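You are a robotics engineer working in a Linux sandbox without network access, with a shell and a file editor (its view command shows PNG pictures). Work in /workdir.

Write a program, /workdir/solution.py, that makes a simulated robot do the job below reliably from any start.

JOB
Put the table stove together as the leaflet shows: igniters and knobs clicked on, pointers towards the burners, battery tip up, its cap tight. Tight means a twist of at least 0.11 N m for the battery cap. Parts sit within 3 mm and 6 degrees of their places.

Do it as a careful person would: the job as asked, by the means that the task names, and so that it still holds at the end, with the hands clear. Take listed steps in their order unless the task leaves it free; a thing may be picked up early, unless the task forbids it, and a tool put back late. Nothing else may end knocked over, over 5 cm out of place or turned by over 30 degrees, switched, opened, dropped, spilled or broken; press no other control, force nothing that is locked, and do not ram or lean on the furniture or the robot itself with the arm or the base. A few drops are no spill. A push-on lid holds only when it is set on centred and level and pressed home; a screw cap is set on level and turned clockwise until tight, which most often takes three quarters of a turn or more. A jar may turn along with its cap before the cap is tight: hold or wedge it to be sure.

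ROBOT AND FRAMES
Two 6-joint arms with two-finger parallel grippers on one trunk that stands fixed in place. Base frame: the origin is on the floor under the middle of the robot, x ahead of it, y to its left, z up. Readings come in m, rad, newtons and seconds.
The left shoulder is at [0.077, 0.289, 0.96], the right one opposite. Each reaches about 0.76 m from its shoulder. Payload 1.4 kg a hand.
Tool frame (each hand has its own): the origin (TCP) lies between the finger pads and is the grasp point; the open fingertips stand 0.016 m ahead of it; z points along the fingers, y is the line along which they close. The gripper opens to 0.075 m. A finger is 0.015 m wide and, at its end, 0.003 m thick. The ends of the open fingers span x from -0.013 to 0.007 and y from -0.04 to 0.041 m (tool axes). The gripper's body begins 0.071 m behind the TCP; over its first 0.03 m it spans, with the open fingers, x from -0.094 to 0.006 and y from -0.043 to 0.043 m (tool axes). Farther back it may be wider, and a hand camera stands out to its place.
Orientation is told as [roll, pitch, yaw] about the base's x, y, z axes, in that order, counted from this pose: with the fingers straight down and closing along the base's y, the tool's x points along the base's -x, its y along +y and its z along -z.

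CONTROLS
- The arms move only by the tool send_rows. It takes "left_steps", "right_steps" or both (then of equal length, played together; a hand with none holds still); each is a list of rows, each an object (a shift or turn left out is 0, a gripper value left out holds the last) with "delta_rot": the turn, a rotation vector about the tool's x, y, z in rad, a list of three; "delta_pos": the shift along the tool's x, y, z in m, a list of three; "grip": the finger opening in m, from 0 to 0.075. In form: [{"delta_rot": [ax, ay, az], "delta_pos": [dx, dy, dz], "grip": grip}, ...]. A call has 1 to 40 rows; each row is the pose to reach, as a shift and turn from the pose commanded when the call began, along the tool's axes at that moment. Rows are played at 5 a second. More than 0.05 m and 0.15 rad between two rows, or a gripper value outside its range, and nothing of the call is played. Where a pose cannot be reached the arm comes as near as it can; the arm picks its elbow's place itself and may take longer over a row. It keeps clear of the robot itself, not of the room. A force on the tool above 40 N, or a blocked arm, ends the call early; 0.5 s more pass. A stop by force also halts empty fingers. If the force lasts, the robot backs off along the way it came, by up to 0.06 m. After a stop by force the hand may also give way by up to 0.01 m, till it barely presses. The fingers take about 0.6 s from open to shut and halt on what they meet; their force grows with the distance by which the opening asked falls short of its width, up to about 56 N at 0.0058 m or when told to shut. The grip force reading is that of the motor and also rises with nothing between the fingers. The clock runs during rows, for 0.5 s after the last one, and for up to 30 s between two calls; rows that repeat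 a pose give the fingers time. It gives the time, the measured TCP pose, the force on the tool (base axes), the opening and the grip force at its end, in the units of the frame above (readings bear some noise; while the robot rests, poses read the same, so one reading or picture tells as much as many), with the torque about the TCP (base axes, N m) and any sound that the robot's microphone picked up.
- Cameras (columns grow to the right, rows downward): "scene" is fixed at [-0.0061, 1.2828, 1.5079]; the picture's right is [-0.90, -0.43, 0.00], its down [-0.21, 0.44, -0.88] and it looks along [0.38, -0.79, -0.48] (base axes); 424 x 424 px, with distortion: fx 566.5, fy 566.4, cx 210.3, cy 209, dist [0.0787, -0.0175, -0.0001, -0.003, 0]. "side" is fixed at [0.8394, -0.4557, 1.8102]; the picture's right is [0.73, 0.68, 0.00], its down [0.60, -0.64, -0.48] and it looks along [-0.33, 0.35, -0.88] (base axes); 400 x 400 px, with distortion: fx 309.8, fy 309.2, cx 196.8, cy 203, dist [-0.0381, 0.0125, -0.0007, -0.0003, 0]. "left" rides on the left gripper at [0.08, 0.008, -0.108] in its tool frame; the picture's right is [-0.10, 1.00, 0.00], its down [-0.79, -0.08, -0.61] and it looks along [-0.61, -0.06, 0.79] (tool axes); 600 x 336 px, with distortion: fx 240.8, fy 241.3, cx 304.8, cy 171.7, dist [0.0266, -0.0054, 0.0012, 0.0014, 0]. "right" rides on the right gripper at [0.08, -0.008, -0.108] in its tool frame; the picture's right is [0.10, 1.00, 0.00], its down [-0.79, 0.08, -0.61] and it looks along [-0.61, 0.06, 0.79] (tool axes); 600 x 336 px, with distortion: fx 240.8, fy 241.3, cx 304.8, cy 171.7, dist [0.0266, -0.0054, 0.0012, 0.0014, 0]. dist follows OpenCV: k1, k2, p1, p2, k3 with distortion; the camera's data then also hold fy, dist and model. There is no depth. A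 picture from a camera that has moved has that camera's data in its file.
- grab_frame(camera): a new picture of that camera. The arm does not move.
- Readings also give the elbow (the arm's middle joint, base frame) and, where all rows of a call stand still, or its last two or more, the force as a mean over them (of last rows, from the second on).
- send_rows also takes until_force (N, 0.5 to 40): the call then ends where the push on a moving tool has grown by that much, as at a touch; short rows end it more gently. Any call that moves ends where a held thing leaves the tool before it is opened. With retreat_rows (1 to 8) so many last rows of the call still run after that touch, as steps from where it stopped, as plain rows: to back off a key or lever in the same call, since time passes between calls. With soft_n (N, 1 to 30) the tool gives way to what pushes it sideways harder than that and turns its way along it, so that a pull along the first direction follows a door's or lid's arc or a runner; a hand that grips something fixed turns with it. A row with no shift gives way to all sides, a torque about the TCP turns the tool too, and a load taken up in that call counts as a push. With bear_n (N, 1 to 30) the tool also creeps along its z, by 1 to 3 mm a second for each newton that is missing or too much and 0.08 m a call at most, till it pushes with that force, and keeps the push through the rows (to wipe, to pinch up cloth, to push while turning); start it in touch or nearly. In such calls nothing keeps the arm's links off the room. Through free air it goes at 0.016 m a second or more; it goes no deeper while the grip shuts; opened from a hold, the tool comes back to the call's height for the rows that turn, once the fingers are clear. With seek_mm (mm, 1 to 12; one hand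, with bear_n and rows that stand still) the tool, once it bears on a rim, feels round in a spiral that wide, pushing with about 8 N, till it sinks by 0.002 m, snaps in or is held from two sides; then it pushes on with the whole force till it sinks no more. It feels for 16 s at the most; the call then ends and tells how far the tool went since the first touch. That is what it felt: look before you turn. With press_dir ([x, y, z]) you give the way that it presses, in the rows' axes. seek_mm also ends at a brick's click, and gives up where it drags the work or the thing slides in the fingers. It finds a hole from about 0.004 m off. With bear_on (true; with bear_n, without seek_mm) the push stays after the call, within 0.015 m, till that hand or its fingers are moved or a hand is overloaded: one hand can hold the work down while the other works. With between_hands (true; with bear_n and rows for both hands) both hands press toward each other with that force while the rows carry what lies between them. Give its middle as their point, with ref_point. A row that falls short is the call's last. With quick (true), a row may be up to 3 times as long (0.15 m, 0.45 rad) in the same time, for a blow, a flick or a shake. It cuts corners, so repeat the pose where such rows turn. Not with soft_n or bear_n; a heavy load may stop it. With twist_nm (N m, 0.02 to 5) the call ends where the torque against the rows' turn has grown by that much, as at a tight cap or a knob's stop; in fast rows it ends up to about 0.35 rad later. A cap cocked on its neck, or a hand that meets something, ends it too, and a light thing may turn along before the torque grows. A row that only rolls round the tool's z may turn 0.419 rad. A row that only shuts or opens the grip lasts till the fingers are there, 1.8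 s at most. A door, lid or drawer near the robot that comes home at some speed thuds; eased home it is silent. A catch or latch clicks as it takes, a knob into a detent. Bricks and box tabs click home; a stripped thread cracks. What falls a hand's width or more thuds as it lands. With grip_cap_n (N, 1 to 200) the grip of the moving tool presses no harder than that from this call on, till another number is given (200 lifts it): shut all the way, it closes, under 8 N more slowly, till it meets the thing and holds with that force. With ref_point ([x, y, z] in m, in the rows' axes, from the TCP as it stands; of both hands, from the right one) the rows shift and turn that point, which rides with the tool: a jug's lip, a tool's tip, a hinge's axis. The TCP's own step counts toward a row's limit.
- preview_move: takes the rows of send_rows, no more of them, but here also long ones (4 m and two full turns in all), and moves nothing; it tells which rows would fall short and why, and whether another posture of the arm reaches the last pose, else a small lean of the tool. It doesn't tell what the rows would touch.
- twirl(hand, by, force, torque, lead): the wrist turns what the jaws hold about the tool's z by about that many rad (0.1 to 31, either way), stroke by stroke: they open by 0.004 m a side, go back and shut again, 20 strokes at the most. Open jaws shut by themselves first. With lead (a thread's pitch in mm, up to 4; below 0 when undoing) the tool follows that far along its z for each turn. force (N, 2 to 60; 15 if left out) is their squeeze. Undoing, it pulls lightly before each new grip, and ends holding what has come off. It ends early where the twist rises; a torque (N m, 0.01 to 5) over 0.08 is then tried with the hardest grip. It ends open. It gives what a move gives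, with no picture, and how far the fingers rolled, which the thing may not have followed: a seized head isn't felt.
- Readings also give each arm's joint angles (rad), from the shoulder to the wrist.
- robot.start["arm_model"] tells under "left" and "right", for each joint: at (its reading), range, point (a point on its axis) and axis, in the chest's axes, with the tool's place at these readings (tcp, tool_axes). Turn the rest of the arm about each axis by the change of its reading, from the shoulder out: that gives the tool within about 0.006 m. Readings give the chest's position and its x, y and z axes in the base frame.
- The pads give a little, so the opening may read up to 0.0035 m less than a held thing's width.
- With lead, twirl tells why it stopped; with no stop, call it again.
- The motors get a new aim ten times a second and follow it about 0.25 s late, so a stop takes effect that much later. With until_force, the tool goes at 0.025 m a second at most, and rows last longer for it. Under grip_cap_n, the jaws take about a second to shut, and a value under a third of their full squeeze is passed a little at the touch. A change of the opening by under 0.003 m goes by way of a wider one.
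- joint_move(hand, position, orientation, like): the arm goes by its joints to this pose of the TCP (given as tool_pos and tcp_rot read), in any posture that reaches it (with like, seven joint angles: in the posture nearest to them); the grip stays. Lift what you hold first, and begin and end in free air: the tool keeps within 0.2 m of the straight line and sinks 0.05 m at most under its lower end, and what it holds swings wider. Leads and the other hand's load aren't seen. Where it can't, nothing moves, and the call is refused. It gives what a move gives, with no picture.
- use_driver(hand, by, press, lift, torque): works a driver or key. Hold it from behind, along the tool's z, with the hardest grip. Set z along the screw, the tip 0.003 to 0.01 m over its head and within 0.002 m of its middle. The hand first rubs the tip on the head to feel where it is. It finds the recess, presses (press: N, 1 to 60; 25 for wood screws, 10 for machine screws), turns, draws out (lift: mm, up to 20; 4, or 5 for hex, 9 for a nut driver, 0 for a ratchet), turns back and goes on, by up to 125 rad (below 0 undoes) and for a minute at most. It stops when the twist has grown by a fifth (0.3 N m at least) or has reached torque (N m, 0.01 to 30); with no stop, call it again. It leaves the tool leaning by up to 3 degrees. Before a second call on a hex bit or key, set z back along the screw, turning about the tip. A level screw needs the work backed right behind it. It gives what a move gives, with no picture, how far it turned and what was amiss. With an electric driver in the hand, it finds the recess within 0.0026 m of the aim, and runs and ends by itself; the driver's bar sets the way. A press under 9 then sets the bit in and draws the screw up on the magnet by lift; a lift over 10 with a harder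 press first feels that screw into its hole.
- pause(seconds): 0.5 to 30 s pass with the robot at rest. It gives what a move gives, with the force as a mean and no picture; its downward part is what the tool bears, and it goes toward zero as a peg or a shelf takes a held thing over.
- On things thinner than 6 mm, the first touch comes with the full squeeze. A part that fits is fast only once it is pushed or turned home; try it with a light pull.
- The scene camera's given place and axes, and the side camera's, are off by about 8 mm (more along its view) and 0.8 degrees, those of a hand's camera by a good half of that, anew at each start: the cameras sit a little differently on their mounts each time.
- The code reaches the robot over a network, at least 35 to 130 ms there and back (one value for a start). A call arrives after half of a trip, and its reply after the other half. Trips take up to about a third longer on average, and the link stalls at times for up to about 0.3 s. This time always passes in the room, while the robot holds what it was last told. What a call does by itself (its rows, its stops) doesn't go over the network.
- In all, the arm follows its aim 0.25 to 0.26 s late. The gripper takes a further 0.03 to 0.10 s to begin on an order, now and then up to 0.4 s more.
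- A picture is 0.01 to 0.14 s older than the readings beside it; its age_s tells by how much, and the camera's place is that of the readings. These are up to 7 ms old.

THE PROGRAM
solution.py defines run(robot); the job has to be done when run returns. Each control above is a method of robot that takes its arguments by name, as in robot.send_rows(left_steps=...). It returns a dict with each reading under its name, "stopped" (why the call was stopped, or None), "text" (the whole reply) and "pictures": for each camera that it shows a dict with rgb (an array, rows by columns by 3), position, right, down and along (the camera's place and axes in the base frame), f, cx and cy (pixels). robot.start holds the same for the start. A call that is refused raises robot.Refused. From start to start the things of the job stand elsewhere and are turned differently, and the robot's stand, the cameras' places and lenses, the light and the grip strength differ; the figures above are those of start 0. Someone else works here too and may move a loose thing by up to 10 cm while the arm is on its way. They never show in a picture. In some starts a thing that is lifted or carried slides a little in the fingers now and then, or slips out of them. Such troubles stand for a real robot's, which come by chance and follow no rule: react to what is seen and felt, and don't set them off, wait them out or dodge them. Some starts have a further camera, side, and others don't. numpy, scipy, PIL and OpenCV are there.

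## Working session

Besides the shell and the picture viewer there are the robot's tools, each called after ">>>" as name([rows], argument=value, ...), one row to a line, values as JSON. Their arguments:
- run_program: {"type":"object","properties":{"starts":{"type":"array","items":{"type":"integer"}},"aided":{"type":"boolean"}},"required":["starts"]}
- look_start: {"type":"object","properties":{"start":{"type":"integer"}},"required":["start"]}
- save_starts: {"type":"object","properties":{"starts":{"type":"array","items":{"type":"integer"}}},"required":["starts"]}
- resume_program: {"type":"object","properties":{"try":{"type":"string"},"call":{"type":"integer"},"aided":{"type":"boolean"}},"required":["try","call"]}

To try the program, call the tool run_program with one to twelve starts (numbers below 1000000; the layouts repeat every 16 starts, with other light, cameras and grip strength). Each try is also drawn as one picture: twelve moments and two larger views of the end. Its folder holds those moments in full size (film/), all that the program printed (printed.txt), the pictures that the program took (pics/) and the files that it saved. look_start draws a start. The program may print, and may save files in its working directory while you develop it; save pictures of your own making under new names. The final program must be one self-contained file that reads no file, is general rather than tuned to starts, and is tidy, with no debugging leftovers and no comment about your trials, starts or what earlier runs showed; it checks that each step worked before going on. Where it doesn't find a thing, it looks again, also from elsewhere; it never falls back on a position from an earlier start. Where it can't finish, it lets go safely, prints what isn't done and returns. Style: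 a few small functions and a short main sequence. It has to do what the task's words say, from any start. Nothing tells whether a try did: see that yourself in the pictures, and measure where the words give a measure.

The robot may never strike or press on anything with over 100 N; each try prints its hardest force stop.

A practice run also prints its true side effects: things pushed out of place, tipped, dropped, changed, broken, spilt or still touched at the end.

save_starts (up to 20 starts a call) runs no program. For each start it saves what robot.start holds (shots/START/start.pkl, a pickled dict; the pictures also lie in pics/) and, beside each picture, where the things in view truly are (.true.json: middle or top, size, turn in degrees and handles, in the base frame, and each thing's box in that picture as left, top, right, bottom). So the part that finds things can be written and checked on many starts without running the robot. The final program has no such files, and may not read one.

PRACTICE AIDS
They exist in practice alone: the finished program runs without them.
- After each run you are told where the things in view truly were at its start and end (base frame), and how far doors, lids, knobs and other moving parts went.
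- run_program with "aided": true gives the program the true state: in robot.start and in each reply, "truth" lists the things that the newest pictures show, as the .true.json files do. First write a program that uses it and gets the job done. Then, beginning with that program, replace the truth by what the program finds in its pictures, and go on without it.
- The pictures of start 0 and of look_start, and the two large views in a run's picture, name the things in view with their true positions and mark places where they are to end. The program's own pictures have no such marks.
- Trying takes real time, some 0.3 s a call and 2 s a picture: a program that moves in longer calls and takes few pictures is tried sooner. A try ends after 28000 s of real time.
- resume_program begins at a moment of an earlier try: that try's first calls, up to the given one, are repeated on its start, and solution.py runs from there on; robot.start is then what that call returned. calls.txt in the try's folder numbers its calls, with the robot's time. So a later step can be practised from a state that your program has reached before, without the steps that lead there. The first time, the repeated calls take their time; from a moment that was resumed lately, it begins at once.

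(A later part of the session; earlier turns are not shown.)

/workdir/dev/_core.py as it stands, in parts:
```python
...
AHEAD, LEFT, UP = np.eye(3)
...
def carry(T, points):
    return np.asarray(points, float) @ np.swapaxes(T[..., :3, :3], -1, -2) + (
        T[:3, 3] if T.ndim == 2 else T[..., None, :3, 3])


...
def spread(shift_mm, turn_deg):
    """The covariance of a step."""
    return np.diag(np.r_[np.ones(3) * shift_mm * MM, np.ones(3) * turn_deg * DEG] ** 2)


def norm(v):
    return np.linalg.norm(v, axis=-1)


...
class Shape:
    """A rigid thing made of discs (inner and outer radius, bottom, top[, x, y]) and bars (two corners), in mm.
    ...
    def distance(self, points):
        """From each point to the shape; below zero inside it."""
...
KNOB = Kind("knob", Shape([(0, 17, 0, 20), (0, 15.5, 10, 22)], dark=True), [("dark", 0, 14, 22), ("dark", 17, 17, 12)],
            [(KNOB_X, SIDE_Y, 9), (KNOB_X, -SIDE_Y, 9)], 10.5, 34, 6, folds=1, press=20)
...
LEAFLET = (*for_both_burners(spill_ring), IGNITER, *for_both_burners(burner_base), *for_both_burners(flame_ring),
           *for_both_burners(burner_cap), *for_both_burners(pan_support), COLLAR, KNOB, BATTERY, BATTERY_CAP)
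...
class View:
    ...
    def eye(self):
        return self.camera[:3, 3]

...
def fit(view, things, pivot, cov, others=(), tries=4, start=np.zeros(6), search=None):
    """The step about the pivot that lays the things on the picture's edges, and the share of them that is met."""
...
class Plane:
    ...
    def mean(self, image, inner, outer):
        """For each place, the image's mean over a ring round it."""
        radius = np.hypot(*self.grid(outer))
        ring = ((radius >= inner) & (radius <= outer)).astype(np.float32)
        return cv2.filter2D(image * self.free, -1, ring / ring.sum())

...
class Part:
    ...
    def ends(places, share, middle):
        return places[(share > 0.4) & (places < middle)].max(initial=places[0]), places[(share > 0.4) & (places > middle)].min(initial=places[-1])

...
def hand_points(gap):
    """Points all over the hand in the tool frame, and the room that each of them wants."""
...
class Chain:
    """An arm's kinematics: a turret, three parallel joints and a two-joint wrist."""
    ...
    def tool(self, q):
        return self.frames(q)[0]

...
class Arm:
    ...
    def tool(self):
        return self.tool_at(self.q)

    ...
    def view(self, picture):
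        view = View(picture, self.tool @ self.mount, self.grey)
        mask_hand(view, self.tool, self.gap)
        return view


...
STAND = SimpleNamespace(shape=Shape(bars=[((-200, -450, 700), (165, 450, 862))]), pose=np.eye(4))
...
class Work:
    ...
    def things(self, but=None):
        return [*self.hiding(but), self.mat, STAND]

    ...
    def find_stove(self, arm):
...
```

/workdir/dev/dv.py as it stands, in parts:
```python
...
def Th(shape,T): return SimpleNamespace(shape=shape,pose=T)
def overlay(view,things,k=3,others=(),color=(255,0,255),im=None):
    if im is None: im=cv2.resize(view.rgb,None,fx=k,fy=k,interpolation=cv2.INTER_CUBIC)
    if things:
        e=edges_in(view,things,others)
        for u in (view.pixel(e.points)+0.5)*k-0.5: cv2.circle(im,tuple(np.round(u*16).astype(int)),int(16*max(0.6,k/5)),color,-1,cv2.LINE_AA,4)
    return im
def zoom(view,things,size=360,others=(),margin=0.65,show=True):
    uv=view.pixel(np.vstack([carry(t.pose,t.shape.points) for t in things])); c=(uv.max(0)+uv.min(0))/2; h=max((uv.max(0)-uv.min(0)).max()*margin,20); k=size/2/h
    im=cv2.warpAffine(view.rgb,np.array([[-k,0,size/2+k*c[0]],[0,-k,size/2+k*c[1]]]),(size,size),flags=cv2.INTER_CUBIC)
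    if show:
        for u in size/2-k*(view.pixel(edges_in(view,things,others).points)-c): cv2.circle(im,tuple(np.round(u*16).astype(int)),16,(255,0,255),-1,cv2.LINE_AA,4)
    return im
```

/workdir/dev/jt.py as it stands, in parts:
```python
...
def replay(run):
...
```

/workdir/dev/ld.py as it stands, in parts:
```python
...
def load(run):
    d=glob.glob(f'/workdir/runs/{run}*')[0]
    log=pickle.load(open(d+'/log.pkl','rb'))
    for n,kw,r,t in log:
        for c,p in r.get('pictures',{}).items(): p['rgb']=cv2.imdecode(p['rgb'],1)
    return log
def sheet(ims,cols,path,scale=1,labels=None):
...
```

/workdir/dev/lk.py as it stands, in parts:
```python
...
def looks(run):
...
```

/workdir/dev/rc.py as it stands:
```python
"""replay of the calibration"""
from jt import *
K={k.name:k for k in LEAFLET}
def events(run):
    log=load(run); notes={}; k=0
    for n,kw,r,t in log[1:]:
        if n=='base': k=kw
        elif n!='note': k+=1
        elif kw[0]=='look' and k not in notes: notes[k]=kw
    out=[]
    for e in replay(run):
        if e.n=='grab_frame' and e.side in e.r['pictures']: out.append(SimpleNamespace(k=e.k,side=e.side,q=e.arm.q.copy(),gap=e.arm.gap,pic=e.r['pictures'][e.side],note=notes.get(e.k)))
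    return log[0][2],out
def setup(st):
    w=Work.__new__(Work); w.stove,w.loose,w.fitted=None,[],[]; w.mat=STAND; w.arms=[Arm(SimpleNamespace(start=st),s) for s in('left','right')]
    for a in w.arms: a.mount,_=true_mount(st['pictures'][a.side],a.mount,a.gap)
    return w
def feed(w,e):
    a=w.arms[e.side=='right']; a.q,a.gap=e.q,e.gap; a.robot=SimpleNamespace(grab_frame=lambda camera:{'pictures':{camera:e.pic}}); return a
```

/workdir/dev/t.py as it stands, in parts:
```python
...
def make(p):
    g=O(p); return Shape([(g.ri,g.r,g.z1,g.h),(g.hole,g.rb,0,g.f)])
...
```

```bash
cd /workdir && V=1 python dev/t4.py 70 011_start111 011_start79 | cut -c1-100; cat > dev/t5.py <<'E'
from rc import *
st,E=events('011_start95'); w=setup(st); w.go=lambda *a,**k:0; ims=[]
w.find_stove(feed(w,E[0]))
for e in E:
    if e.k in(30,32):
        a=feed(w,e); a.error=np.r_[[ -2,-10,12,60,5,-18,14,0,-3,7,-10,-5,0,0,0,2,6,-1],np.zeros(6)]*1e-3; v=a.view(e.pic); p=a.tool[:3,3]
        ims.append(overlay(v,[w.stove],1.5)[::-1,::-1]); f=fit(v,[w.stove],p,spread(10,3),tries=10); print(f.support,f.step*1e3,p)
sheet(ims,2,'v/a.png')
E
python dev/t5.py
```

```text
011_start111 left 7 rms 0.69 prior 2.0 [  0 -25  11  19  -9   4   7  -4  -1   8   0   1   1   0   0 
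011_start111 right 11 rms 2.97 prior 2.5 [ -1 -19  21  48   2 -26  15  -2   1   3  -1  -4   0   0   
   32 [  2.99   5.61  14.58  30.28 -39.87   1.31] 23.0
   34 [-0.46  0.73 -0.27 -6.83  4.01  2.44] 2.0
   36 [-1.2   0.75 -0.24 -2.5   3.13 -1.74] 2.3
   38 [-0.58 -0.31 -1.62 -1.53  1.36  3.02] 2.8
   40 [ -1.94   3.05  -2.59 -14.23 -13.16  -5.82] 1.8
   42 [-0.51  0.1   0.41 -2.09  0.53 -4.16] 1.3
   44 [ 0.81 -0.8  -0.34 -3.3  13.39  2.46] 2.8
   46 [ 2.87 -0.59 -1.05  2.3  22.63 -8.67] 3.1
   54 [ 0.54 -1.13 -1.72  2.77 -3.38 -2.72] 2.2
   58 [-0.06 -1.42  0.93 -1.51 -2.38 -0.61] 1.1
   70 [ 1.02 -0.54  0.36  3.47  9.42 -6.06] 2.4
011_start79 left 10 rms 1.16 prior 2.7 [ -1 -22   8  22  -8  -1   4  -6  -1   8  -1   3   0   1  -1 
011_start79 right 9 rms 1.57 prior 2.8 [ -1 -20  25  50   6 -25  15  -3   0   6  -3  -2   0  -1   0 
   32 [  1.02   1.98   6.61  10.53 -15.72  -3.04] 9.7
   34 [ 0.03  0.52 -0.44 -9.56  5.77  0.73] 2.0
   36 [-0.71  0.41 -0.04 -2.53  2.67 -1.95] 1.6
   38 [-0.51 -0.18 -1.3  -1.57  0.62  2.06] 2.2
   40 [ -1.5    3.54  -1.81 -14.94 -13.29  -4.48] 1.6
   42 [ 0.41  0.45  0.47 -1.76  7.41 -2.71] 1.2
   44 [ 0.8  -0.87 -0.37 -2.93 12.48  3.7 ] 2.7
   46 [ 3.76 -2.35 -1.13 10.24 23.93 -9.39] 3.3
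   54 [ 1.5  -2.61  0.13  2.67  1.43  1.09] 1.9
0.864702598256777 [ 1.39  2.    1.1  -7.79  3.08 -5.08] [ 0.46 -0.04  0.98]
0.8576045255933984 [ -7.79  -4.08 -12.2  -32.98  39.44   2.85] [ 0.39 -0.04  0.99]
```

View /workdir/v/a.png

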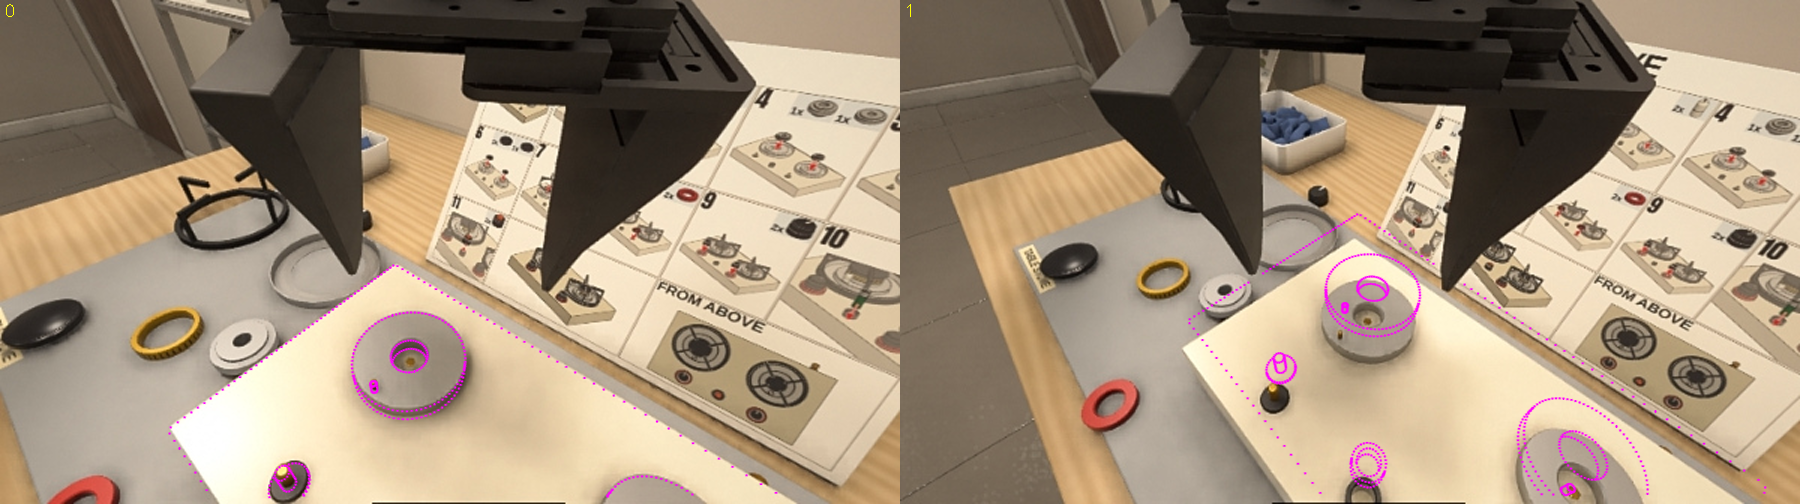

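```bash
cd /workdir && python dev/jt.py 011_start95 28 34; python dev/jt.py 011_start79 28 34;cat > dev/t5.py <<'E'
from rc import *
log=[x for x in load('011_start95')[1:] if x[0]!='note']
for k in (29,30,31,32,33):
    n,kw,r,t=log[k-1]; print(k,n,r.get('time'),r['text'][:700] if k in(31,32) else '',[np.round(x['delta_pos']+x['delta_rot'],3) for x in kw.get('right_steps',[])][:4] if k==31 else '')
E
python dev/t5.py
```

```text
28 s 10 dq -392 -162  -51   14  -59  358 | trail   -1    0  -10    7  -13   15 |  236  476 1009 
29 s 18 dq  999  836 -999    5   -9   45 | trail    2   35  -34   54   -6  -14 |  461  -23  981 
31 s  3 dq   98 -213  329   -8   11  -30 | trail   -4  -18   30  -25   12  -15 |  391  -26  990 
33 s 17 dq    3  158  200  -31  208 -999 | trail   -8   21  -22  -15   16  -13 |  422  -93  894 
28 s 10 dq -382 -167  -59   21  -59  371 | trail   -8    4  -11    5  -10    7 |  236  474 1009 
29 s 18 dq  999  839 -999   12    6   40 | trail    6   12   15   16   12  -12 |  462  -29  979 
31 s  3 dq  102 -228  347  -36  -13  -27 | trail   -5  -16   36  -22   -8  -16 |  390  -25  990 
33 s 17 dq    3  185  144   -8  219 -999 | trail  -14   16  -16  -14   17  -15 |  427  -90  895 
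29 send_rows 52.0  
30 grab_frame None  
31 send_rows 53.7 time: 53.7
left_tool_pos: [0.236, 0.4763, 1.0088]
left_tcp_rot: [0.009, -0.045, 0.768]
left_ft_force: [-1.1, -0.9, -1.7]
left_moment: [0.07, 0.04, -0.02]
left_finger_gap: 0.0751
left_grasp_force: 0.0
left_joint angles: [-0.778, 0.042, 0.0, 1.662, 1.393, 1.578, -0.01]
left_elbow: [0.0822, 0.3207, 1.2236]
right_tool_pos: [0.391, -0.0264, 0.9904]
right_tcp_rot: [-0.007, -0.201, 0.683]
right_ft_force: [6.2, 4.6, 4.2]
right_moment: [-0.02, 0.12, -0.06]
right_finger_gap: 0.0752
right_grasp_force: 0.0
right_joint angles: [0.693, 0.654, 0.0, 0.894, 1.393, 1.58, 0.01]
right_elbow: [0.2, -0.1854, 1.1699]
right joints allow a turn about the tool's z of: [2.094, -2.094]
chest position: [0.0001, 0.0, 0.9 [array([ 0.01,  0.02, -0.02,  0.01, -0.02, -0.06]), array([ 0.05,  0.03, -0.03,  0.01,  0.04, -0.12]), array([ 0.05,  0.03, -0.03,  0.01,  0.04, -0.12])]
32 grab_frame None taken 
33 send_rows 58.0  
```

```bash
cd /workdir && for s in 63 79; do echo "#### $s"; grep -v "  stove" runs/011_start$s/trace.txt | grep -v "  appr\|  recheck" | cut -c1-130; done; echo; grep -v "  stove" runs/011_start95/trace.txt | grep -v "  appr\|  recheck"| cut -c1-170 | awk '$1>360' | head -70
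```

```text
#### 63
54 stock 18 lcap:0.88 scap:0.88 lsupp:0.85 lring:0.84 kcoll:0.84 kcoll:0.84 sring:0.82 kknob:0.80 ssupp:0.79 bcap:0.74 lbase:0.68 
54 == 5 small burner base cpu 22
58  inspect True 0.53 moved -0.7 2.2 2.3 at 420.9 -517.8 750.2 tilt 0
66  picked right z 750.2 pitch 10 gap 42.3
68   load 0.66 sur 0.6 step -0.2 0.1 0.1 at 1.0 -1.8 35.5 tilt 0.6 gap 42.3
70   load 0.61 sur 0.6 step -0.3 0.1 0.2 at -0.9 -0.9 24.5 tilt 0.2 gap 42.3
72   load 0.62 sur 0.6 step -0.2 0.1 0.1 at 1.1 0.0 14.0 tilt 0.4 gap 42.3
75   send {'bear_n': 6, 'seek_mm': 5} t175 F 5.0 4.3 9.8 Mz -0.07   went -0.2 -0.5 0.5
76   load 0.63 sur 0.9 step -0.3 0.0 0.4 at 0.8 0.1 1.1 tilt 2.7 gap 42.3
79  sits True 0.67 0.2 -0.2 0.3 tilt 0.3 droop -3.1 -1.2 1.9 -5.1 0.7 1.6
79 == 7 small flame ring cpu 24
83  inspect True 0.67 moved -1.2 -0.3 1.9 at 402.2 -444.1 749.9 tilt 0
91  picked right z 749.0 pitch 10 gap 42.5
93   load 0.73 sur 0.6 step 0.0 0.2 0.3 at 0.2 0.7 28.5 tilt 0.5 gap 42.5
95   load 0.76 sur 0.6 step -0.1 0.2 0.4 at -1.8 0.1 16.3 tilt 0.5 gap 42.5
97   load 0.74 sur 0.7 step -0.1 0.1 0.5 at 0.2 1.4 8.9 tilt 0.4 gap 42.5
99   load 0.74 sur 0.7 step -0.1 0.1 0.5 at 0.2 -0.0 9.1 tilt 0.2 gap 42.5
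102   send {'bear_n': 6, 'seek_mm': 5} t234 F 5.0 3.6 11.5 Mz -0.11   went 0.6 -0.1 0.3
103   load 0.69 sur 0.8 step 0.1 0.3 0.4 at 1.2 -0.2 0.1 tilt 1.5 gap 42.5
106  sits True 0.69 -0.1 -0.5 0.1 tilt 0.4 droop 1.1 -1.9 1.1 -6.6 -1.2 0.1
106 == 9 small burner cap cpu 26
110  inspect True 0.67 moved -2.9 0.8 3.2 at 307.5 -555.3 753.7 tilt 0
118  picked right z 753.0 pitch 10 gap 44.7
120   load 0.88 sur 0.4 step 0.4 0.1 0.1 at -0.4 -2.2 32.4 tilt 0.4 gap 44.7
122   load 0.84 sur 1.1 step 1.6 0.6 0.4 at 3.1 -1.0 23.4 tilt 4.5 gap 44.7 SLID
124   load 0.91 sur 0.6 step 0.1 0.2 -0.0 at -8.7 -4.5 8.3 tilt 3.3 gap 44.6
126   load 0.90 sur 0.5 step 0.2 0.1 -0.0 at 0.9 1.9 10.6 tilt 0.7 gap 44.6
128   load 0.88 sur 0.5 step 0.2 0.1 -0.0 at 0.5 0.4 10.4 tilt 0.3 gap 44.6
131   ease 0.0 1.0 2.0
131   send {'bear_n': 6, 'seek_mm': 5} t300 F 3.4 2.6 10.9 Mz -0.11   went 0.3 0.0 -0.5
132   load 0.87 sur 1.3 step -1.0 -0.3 -0.7 at 0.8 0.5 3.3 tilt 3.8 gap 44.6
134   load 0.84 sur 1.5 step 0.4 0.3 -0.1 at -0.3 0.0 15.2 tilt 1.8 gap 44.6
136   load 0.92 sur 1.1 step -0.9 -0.2 -0.7 at -0.4 1.0 24.1 tilt 3.7 gap 44.6
138   load 0.89 sur 1.1 step -1.0 -0.3 -0.6 at -2.2 -1.5 7.5 tilt 0.6 gap 44.6
140   load 0.79 sur 1.4 step 0.4 0.2 -0.1 at 2.6 0.5 10.8 tilt 2.9 gap 44.6
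142   load 0.86 sur 1.5 step 0.4 0.3 -0.1 at 0.8 1.1 12.4 tilt 0.6 gap 44.6
146   ease 1.5 -0.4 1.7
146   send {'bear_n': 6, 'seek_mm': 5} t338 F 2.3 -1.0 6.3 Mz 0.09   went -1.3 -0.4 0.2
147   load 0.93 sur 1.1 step -0.8 -0.2 -0.9 at 0.1 0.0 4.0 tilt 6.6 gap 44.6
149   load 0.93 sur 1.1 step -0.7 -0.2 -0.9 at -2.6 -0.9 15.7 tilt 5.8 gap 44.6
151   load 0.88 sur 1.1 step -0.7 -0.2 -0.8 at -3.8 -0.7 19.2 tilt 0.6 gap 44.6
153   load 0.90 sur 1.1 step -0.7 -0.2 -0.8 at 3.6 0.3 14.8 tilt 0.7 gap 44.6
155   load 0.78 sur 1.0 step -0.7 -0.2 -0.8 at 0.2 0.3 10.5 tilt 0.3 gap 44.6
158   send {'bear_n': 6, 'seek_mm': 5} t370 F 5.3 3.6 9.1 Mz -0.06   went 0.1 -0.2 0.3
159   load 0.93 sur 1.3 step -0.8 -0.2 -0.9 at 1.4 -0.0 2.1 tilt 2.6 gap 44.6
162  sits True 0.86 1.5 0.2 0.3 tilt 0.0 droop -2.2 -3.5 -1.2 -6.8 0.7 1.8
#### 79
54 stock 18 lcap:0.89 lsupp:0.86 scap:0.86 lring:0.85 kcoll:0.84 kcoll:0.83 sring:0.80 ssupp:0.78 kknob:0.76 bcap:0.72 lbase:0.66 
54 == 12 knob collar cpu 21
59  inspect True 0.71 moved 0.2 0.9 0.1 at 286.6 140.5 750.2 tilt 0
67  picked left z 750.2 pitch 10 gap 42.4
69   load 0.72 sur 0.8 step -0.1 -0.2 -0.1 at -0.2 -1.8 29.6 tilt 0.8 gap 42.4
71   load 0.71 sur 0.8 step -0.1 -0.2 -0.1 at 0.8 -1.4 20.9 tilt 0.6 gap 42.4
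73   load 0.70 sur 0.5 step -0.1 -0.2 -0.0 at 0.5 -0.3 7.3 tilt 0.5 gap 42.4
76   send {'bear_n': 6, 'seek_mm': 5} t170 F 5.6 -5.0 8.2 Mz 0.04   went -0.3 -0.2 0.4
77   load 0.69 sur 0.6 step -0.0 -0.3 -0.2 at 0.6 -1.1 0.2 tilt 3.2 gap 42.3
80  sits True 0.79 0.1 -0.4 -0.1 tilt 0.4 droop -2.1 -3.8 -3.4 -2.7 -4.6 -0.0
80 == 13 knob collar cpu 23
85  inspect True 0.70 moved -1.9 0.4 0.7 at 396.7 -331.3 750.5 tilt 0
95  picked right z 749.5 pitch 5 gap 42.7
97   load 0.75 sur 0.7 step 0.5 0.1 0.1 at -1.3 -1.3 25.4 tilt 0.2 gap 42.7
99   load 0.72 sur 0.5 step 0.5 0.1 0.1 at 1.7 -0.0 17.7 tilt 0.1 gap 42.7
101   load 0.70 sur 0.5 step 0.3 0.2 0.2 at -0.8 -1.3 6.1 tilt 0.2 gap 42.7
103   load 0.70 sur 0.5 step 0.4 0.2 0.2 at -1.7 0.8 7.1 tilt 0.4 gap 42.7
105   load 0.68 sur 0.5 step 0.4 0.2 0.2 at 3.4 0.6 7.4 tilt 0.4 gap 42.7
109   send {'bear_n': 6, 'seek_mm': 5} t239 F 5.8 2.5 8.5 Mz 0.04   went 0.0 -0.2 0.6
110   load 0.73 sur 0.4 step 0.4 0.2 0.1 at 0.1 0.1 0.7 tilt 2.3 gap 42.7
113  sits True 0.78 -0.1 0.1 0.2 tilt 0.5 droop -0.4 -2.1 1.0 -7.5 1.4 3.9
113 == 14 knob cpu 26
122  inspect True 0.63 moved -2.2 -2.7 2.1 at 306.2 29.9 747.2 tilt 0
122  inspect True 0.63 moved 11.7 67.0 -1.4 at 306.2 29.9 747.2 tilt 0
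130  picked left z 747.0 pitch 5 gap 32.1
132   load 0.61 sur 0.7 step 0.3 -0.2 0.3 at -2.2 -0.2 39.0 tilt 0.5 gap 32.1 yaw -3.9
134   load 0.56 sur 0.5 step 0.2 -0.1 0.2 at -0.2 0.0 28.0 tilt 0.2 gap 32.1 yaw -0.5
136   load 0.44 sur 0.5 step 0.3 -0.0 0.2 at 0.5 -0.0 14.3 tilt 0.3 gap 32.1 yaw -0.1
139   send {'bear_n': 20, 'seek_mm': 5} t310 F 0.0 -0.3 2.0 Mz -0.04 stopped in row 3 (left hand): it sank and bears again, or is 
140   load 0.78 sur 0.9 step 0.6 -0.1 0.2 at 1.1 0.6 -2.5 tilt 2.1 gap 32.1 yaw -0.8
143  sits True 0.55 -0.3 -0.1 -0.7 tilt 0.4 droop -1.9 -5.3 -0.1 -1.0 -0.7 -0.6
143 == 15 knob cpu 30
147  inspect True 0.56 moved 4.2 -0.9 -0.4 at 652.3 266.8 737.4 tilt 0
157  picked left z 737.2 pitch 30 gap 32.0
159   load 0.63 sur 0.7 step -0.6 0.1 0.6 at -9.8 2.0 22.6 tilt 4.9 gap 32.0 SLID yaw -19.1
161   load 0.87 sur 0.4 step -0.2 -0.1 0.0 at -1.8 -0.2 22.0 tilt 0.4 gap 32.0 yaw -1.5
163   load 0.55 sur 0.3 step -0.0 -0.1 0.1 at -0.3 1.6 10.7 tilt 0.7 gap 32.1 yaw 1.1
165   load 0.73 sur 0.4 step -0.2 -0.1 0.0 at 0.1 -0.2 16.5 tilt 0.4 gap 32.1 yaw -0.3
168   send {'bear_n': 20, 'seek_mm': 5} t357 F -0.4 -0.6 1.6 Mz 0.01 stopped in row 3 (left hand): it sank and bears again, or is 
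169   load 0.77 sur 0.2 step -0.1 -0.0 -0.1 at 3.2 -0.7 -1.2 tilt 0.4 gap 32.1 yaw 1.1
172  sits True 0.72 1.0 -0.2 -0.6 tilt 0.4 droop -0.1 0.3 9.8 -14.1 -3.5 -4.9

362   load 0.78 sur 0.3 step 0.0 0.0 -0.0 at -113.8 -297.6 -43.2 tilt 0.2 gap 32.1
364   load 0.78 sur 0.3 step 0.0 0.0 0.0 at -113.9 -296.9 -55.3 tilt 0.4 gap 32.1
367   send  t805 F -0.7 0.3 -3.1 Mz 0.07  thud, thud []
371  inspect False 0.66 moved 0.0 0.0 0.0 at 272.8 -374.1 748.4 tilt 1
377  search 3 False False
411  search 16 False False
445  search 16 False False
479  search 16 False False
513  search 16 False False
513 TROUBLE find it was not found
513 TROUBLE fit_part battery cap: it was not found
```

```bash
cd /workdir && H=60 S=400 RAW=1 python dev/lk.py 011_start79:136,140,143,159,163,165,169,172; grep -n "knob" runs/011_start79/calls.txt | head -3; ls runs/011_start79 runs/011_start79/film | tr '\n' ' '
```

```text
runs/011_start79: calls.txt cp12.pkl cp13.pkl cp14.pkl cp15.pkl film film.png log.pkl pics printed.txt solution.py trace.txt  runs/011_start79/film: 00_0s.png 01_20s.png 02_37s.png 03_55s.png 04_77s.png 05_93s.png 06_132s.png 07_170s.png 08_203s.png 09_254s.png 10_310s.png 11_361s.png 
```

View /workdir/v/a.png

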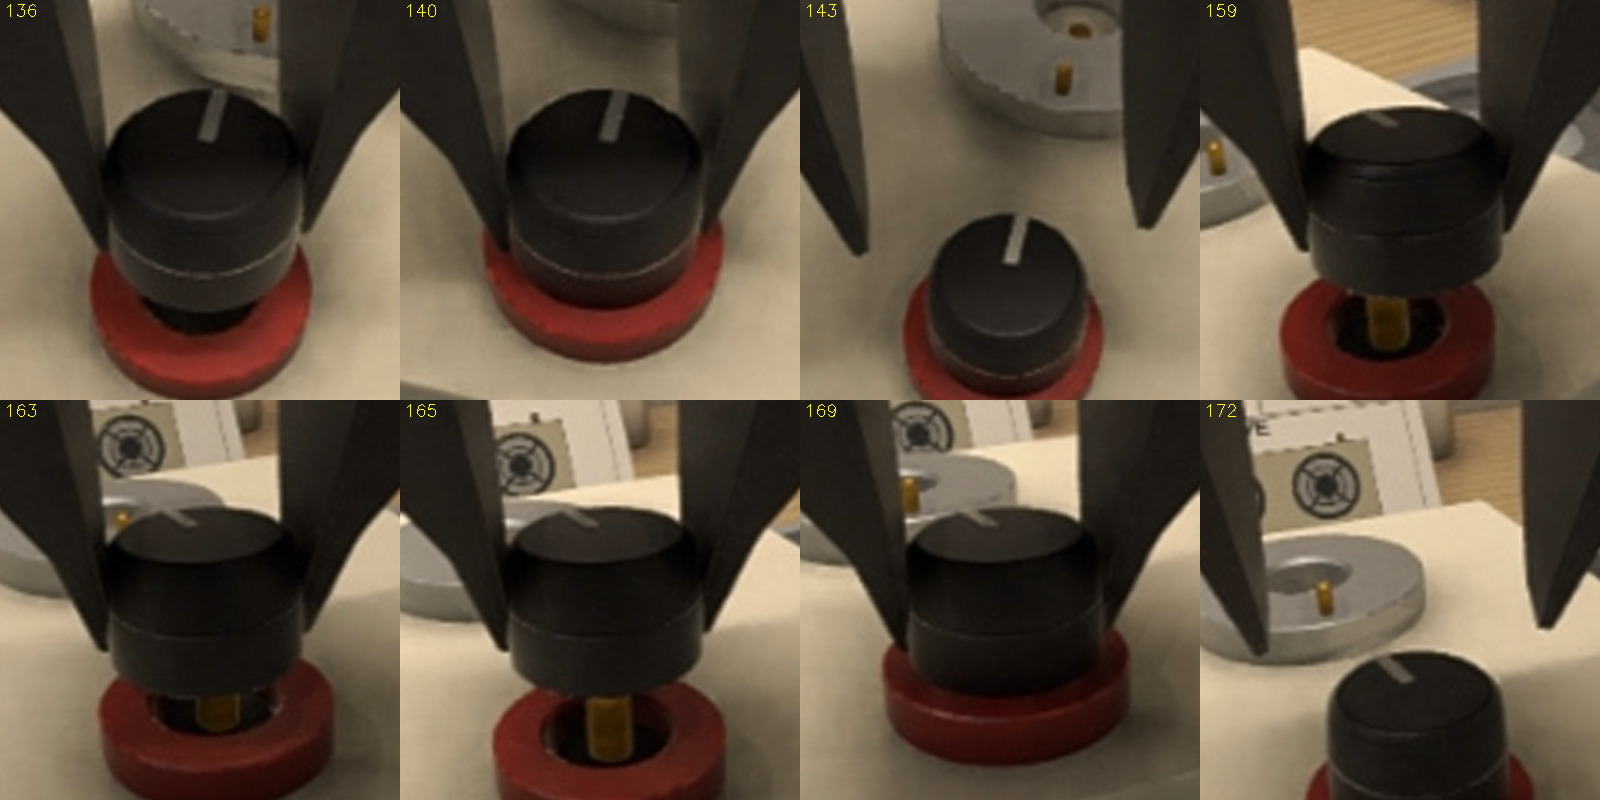

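View /workdir/runs/011_start79/film.png

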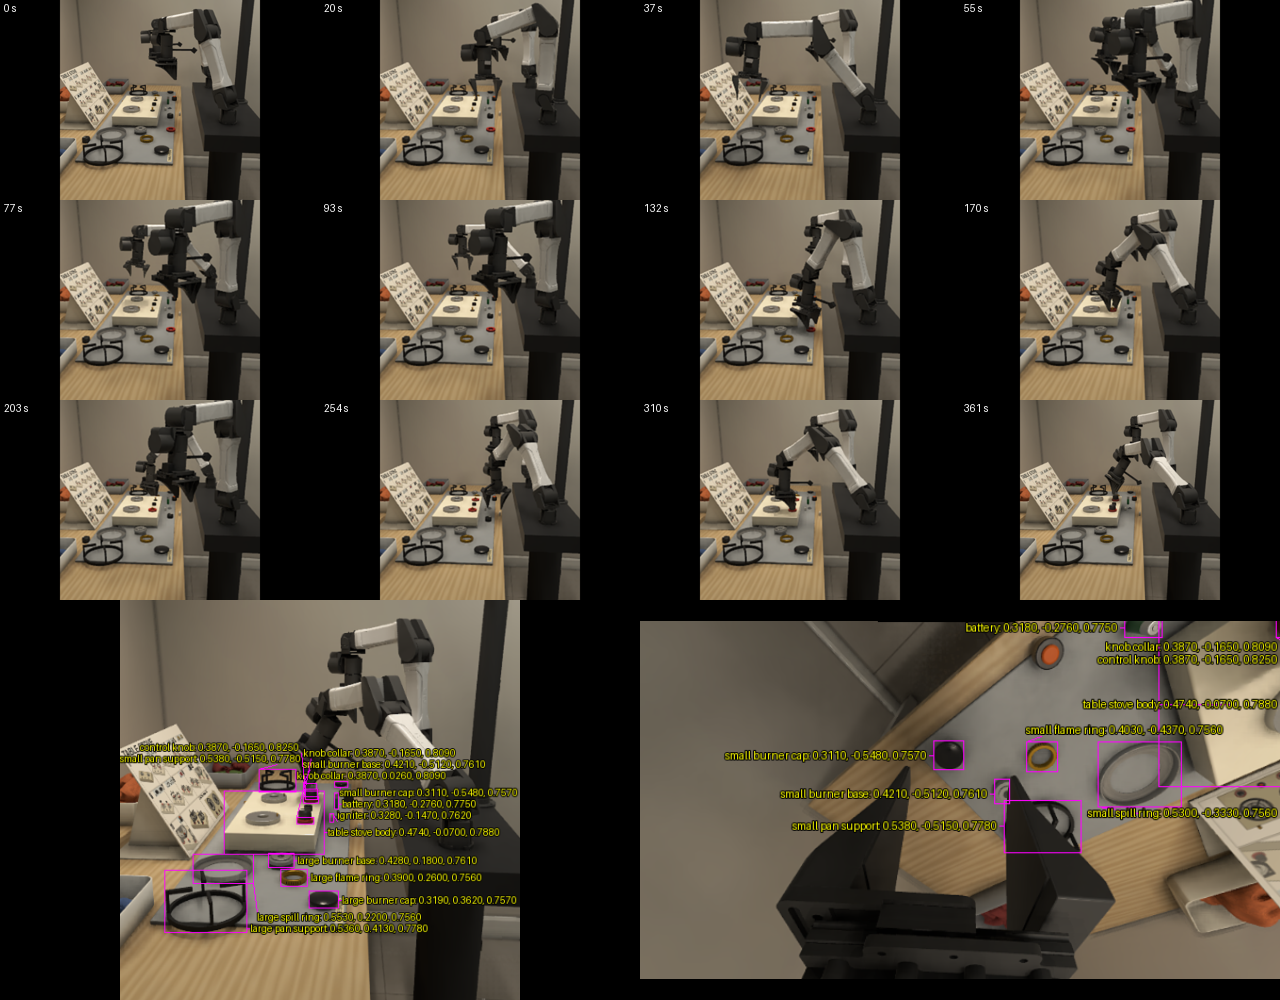

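```bash
cd /workdir
H=70 S=400 python dev/lk.py 011_start63:120,122,128,132,142,147,159,162
```

```text
(no output)
```

View /workdir/v/a.png

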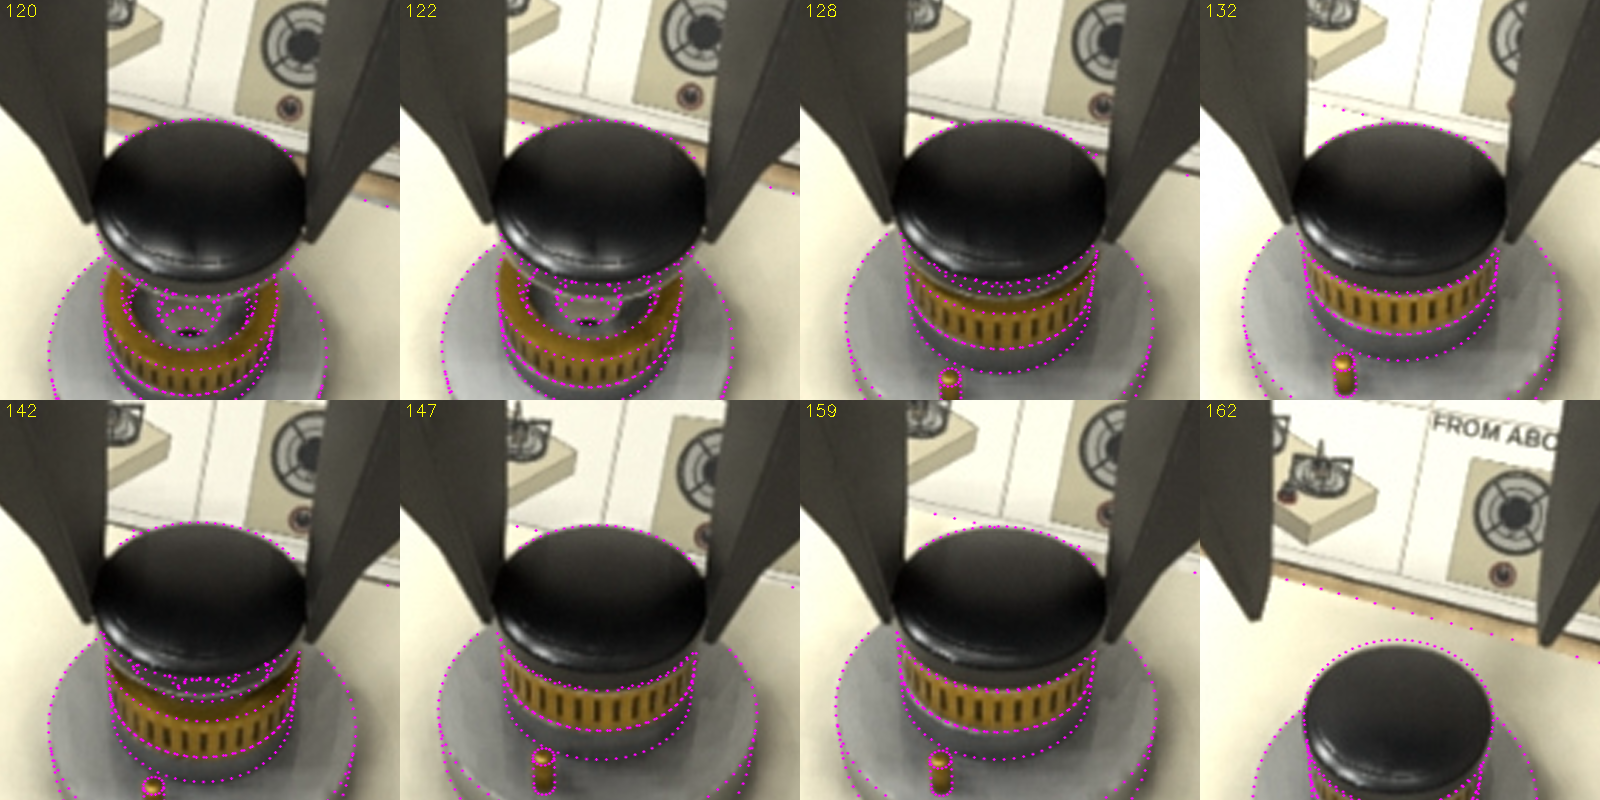

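```bash
cd /workdir && cat > dev/t5.py <<'E'
from rc import *
def body(T,gap=0.075):
    P,room=hand_points(gap); d=STAND.shape.distance(carry(T,P)); i=d.argmin(); return d[i]*1e3,P[i]*1e3,carry(T,P[i])*1e3
for run,k in(('011_start47',85),('011_start111',81)):
    for e in replay(run):
        if e.k==k:
            print(run,e.r['stopped'])
            for i,T in enumerate(e.rows):
                d,p,w=body(T)
                if d<40: print(i+1,'%.0f'%d,p,w,T[:3,3]*1e3)
out,B,model=pickle.load(open('runs/010_start100/rep.pkl','rb')); st=load('010_start47')[0][2] if 0 else load('011_start47')[0][2]
ch={s:Chain(st,s) for s in('left','right')}; L=[]
for s,q0,q,r in B:
    Ts=[ch[s].tool(q0+(q-q0)*t) for t in np.linspace(0,1,21)[1:]]; d=min((body(T) for T in Ts),key=lambda x:x[0]); L.append((d[0],'body' in r['text'],d[1],d[2]))
L.sort(key=lambda x:x[0])
print([(int(d),int(b)) for d,b,_,_ in L if -12<d<45])
for d,b,p,w in L:
    if b and d>3: print(int(d),p,w)
E
python dev/t5.py
```

```text
011_start47 None
1 17 [  2.6   64.05 -49.  ] [182.17 -36.98 859.22] [242.23 -60.59 810.8 ]
2 28 [  3.   61.3 -42. ] [189.32 -32.49 876.45] [247.02 -54.88 835.22]
13 40 [ 6.1 40.4 15.3] [202.36 -73.59 875.43] [242.64 -71.6  892.07]
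14 28 [  4.3  49.8 -18. ] [191.34 -79.5  871.72] [241.5  -72.92 855.48]
15 9 [  2.8   62.67 -45.5 ] [173.82 -88.6  864.21] [237.24 -78.35 820.87]
16 0 [  2.6   64.05 -49.  ] [165.28 -98.27 835.77] [230.13 -87.54 788.97]
17 0 [  2.6   64.05 -49.  ] [165.28 -98.27 835.77] [230.13 -87.54 788.97]
011_start111 None
27 33 [  2.8  -62.67 -45.5 ] [195.92 -63.29 872.99] [252.52 -92.78 829.02]
28 22 [-94. -48. -68.] [ 179.78 -152.23  877.78] [251.41 -90.1  795.48]
29 22 [-94. -48. -68.] [ 179.78 -152.23  877.78] [251.41 -90.1  795.48]
[(-11, 1), (-11, 1), (-10, 0), (-10, 1), (-8, 1), (-7, 1), (-7, 1), (-7, 1), (-6, 1), (-5, 1), (-4, 0), (-4, 1), (-4, 0), (-3, 1), (-3, 0), (-3, 1), (-1, 0), (0, 0), (0, 0), (0, 0), (1, 0), (1, 0), (2, 0), (2, 0), (3, 0), (3, 0), (3, 0), (4, 0), (4, 0), (5, 0), (6, 0), (8, 0), (9, 0), (9, 0), (10, 0), (11, 0), (11, 0), (12, 0), (12, 0), (12, 0), (12, 0), (12, 0), (12, 0), (14, 0), (14, 0), (15, 0), (17, 0), (18, 0), (19, 0), (19, 0), (19, 0), (19, 0), (19, 0), (19, 0), (20, 0), (20, 0), (21, 0), (21, 0), (21, 0), (23, 0), (25, 0), (25, 0), (25, 0), (26, 0), (26, 0), (26, 0), (27, 0), (28, 0), (28, 0), (29, 0), (30, 0), (31, 0), (31, 0), (31, 0), (31, 0), (32, 0), (33, 0), (33, 0), (33, 0), (33, 0), (33, 0), (35, 0), (35, 0), (36, 0), (36, 0), (36, 0), (37, 0), (38, 0), (38, 0), (38, 0), (38, 0), (39, 0), (39, 0), (39, 0), (40, 0), (40, 0), (41, 0), (41, 0), (42, 0), (42, 0), (43, 0), (43, 0), (43, 0), (44, 0)]
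```

```bash
cd /workdir && for s in 31 47 63 79 111; do grep "  stove" runs/011_start$s/trace.txt | awk '{printf "%s:%s/%s/%s ",$1,$3,$5,$7}' | tr ' ' '\n' | awk -F'[:/]' '$2<0.66||$4>3.2' | tr '\n' ' '; echo; done; cat > dev/t5.py <<'E'
from rc import *
for run,ks in(('011_start79',(122,136,143,)),):
    pass
from lk import looks,crop
A=looks('011_start79'); ims=[]
for k in (116,118,120,122,145,147,149,151,153,155):
    if k in A and A[k].things:
        v=A[k].view; kn=[T for a,T in A[k].things if a=='knob']; T=min(kn,key=lambda T:norm(T[:3,3]-(np.array([0.306,0.03,0.75]) if k<130 else np.array([0.652,0.267,0.74]))))
        ims.append(zoom(v,[Th(KNOB.shape,T)],320,show=False,margin=0.9))
sheet(ims,5,'v/a.png')
E
python dev/t5.py
```

```text
69:0.47/1216/2.0 71:0.48/1222/4.3 73:0.51/1246/1.3 75:0.65/1211/1.4 77:0.54/1262/1.1 110:0.60/1412/3.0 138:0.62/2696/1.1 140:0.60/2913/0.7 142:0.61/2912/1.8 144:0.58/2923/0.7 146:0.58/3147/0.6 151:0.60/3275/0.6 159:0.65/1977/2.8 169:0.62/2880/1.7 171:0.61/2936/1.8 173:0.60/3090/1.4 175:0.61/2999/1.0 179:0.60/3232/1.6 182:0.63/3583/1.3 
60:0.65/795/3.7 72:0.64/2363/0.8 76:0.65/2390/1.1 
110:0.64/623/1.2 
34:0.53/1299/3.0 36:0.70/1805/5.6 38:0.74/1983/5.7 54:0.75/979/3.3 57:0.57/512/1.4 120:0.57/1772/2.4 159:0.69/1759/3.3 
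46:0.55/1091/4.6 54:0.73/958/3.8 58:0.56/942/5.6 68:0.46/1346/3.9 76:0.55/1480/5.1 79:0.56/1297/1.3 97:0.64/2953/1.5 103:0.65/2639/1.5 122:0.65/2701/2.2 133:0.64/2404/0.6 
```

View /workdir/v/a.png

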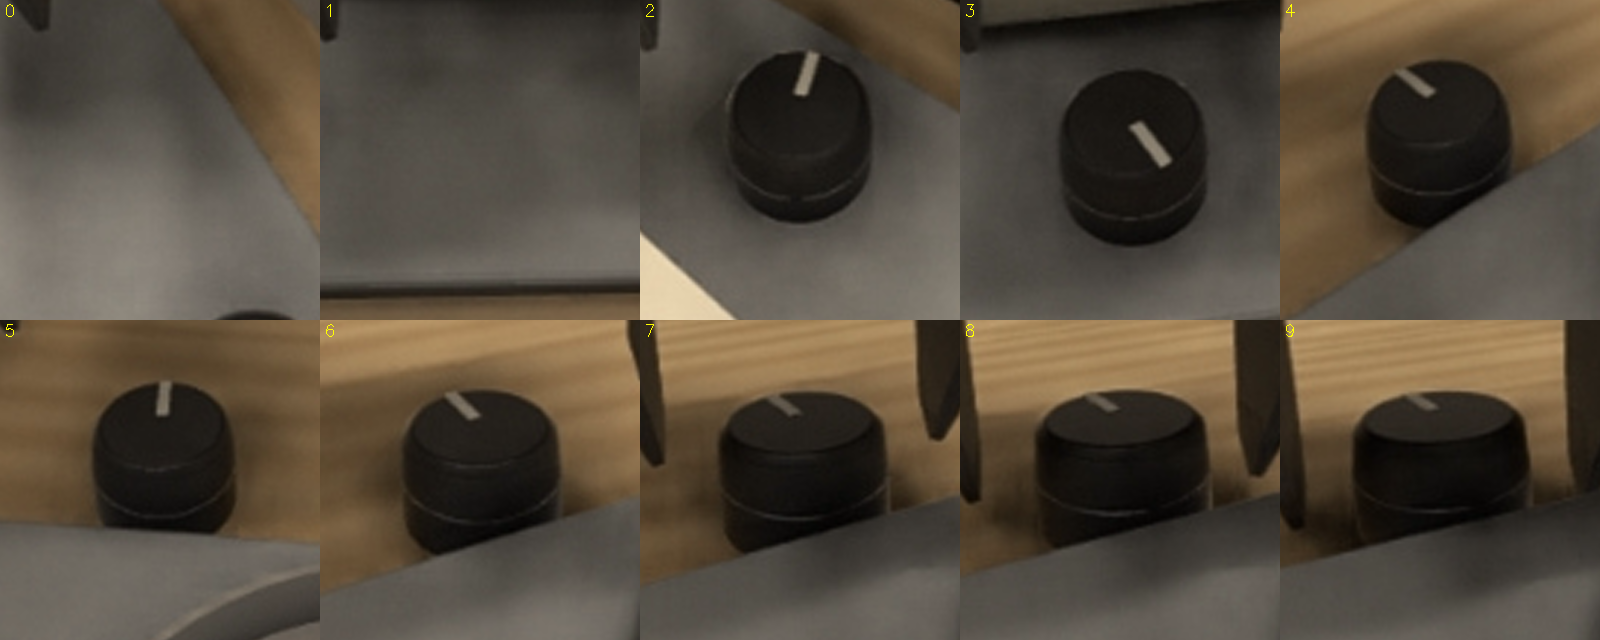

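```bash
cd /workdir && cat > dev/shp.py <<'E'
"""tune a kind's shape on logged close views"""
from lk import *
from scipy.optimize import minimize
KK={k.name:k for k in LEAFLET}
def close_views(name,runs,tags=('recheck','load'),step=1):
    out=[]
    for run in runs:
        for k,L in looks(run).items():
            if L.tag in tags and L.things[-1][0]==name: out.append((run,k,L.view,L.things[-1][1],L.tag))
    return out[::step]
def rate(shape,V,cov=spread(1.5,2),detail=False):
    F=[fit(v,[Th(shape,T)],carry(T,UP*shape.top/2),cov,tries=0) for _,_,v,T,_ in V]
    return F if detail else np.mean([f.support for f in F])
def tune(make,x0,V,n=80,d=1.0):
    x0=np.array(x0,float); r=minimize(lambda x:-rate(make(*x),V),x0,method='Nelder-Mead',options=dict(maxfev=n,initial_simplex=np.vstack([x0,x0+d*np.eye(len(x0))])))
    print('%.3f -> %.3f'%(rate(make(*x0),V),-r.fun),r.x); return r.x
E
cat > dev/t5.py <<'E'
from shp import *
V=close_views('knob',['011_start79','009_start79']); print(len(V),'now %.3f'%rate(KNOB.shape,V))
x=tune(lambda r0,z0,r1,z1,r2:Shape([(0,r0,0,z0),(0,r1,z0-1,z1),(0,r2,z1-1,22)],dark=True),[17,14,16.3,19,15],V[::2],90,0.7)
V=close_views('small burner cap',['011_start63','009_start63'])+close_views('large burner cap',['011_start63','009_start63','009_start47'])[:0]; print(len(V),'now %.3f'%rate(KK['small burner cap'].shape,V))
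x=tune(lambda r0,za,zb,r2,z2:Shape([(0,r0,za,zb),(0,15,0,9),(0,r2,za+1,z2)],dark=True,lowest=za-0.5),[23,5,10.5,13.6,13.5],V[::3],90,0.7)
E
python dev/t5.py
```

```text
23 now 0.648
0.696 -> 0.729 [16.93 14.36 15.77 21.68 15.41]
27 now 0.879
0.860 -> 0.871 [22.7   4.79 10.51 14.19 13.54]
```

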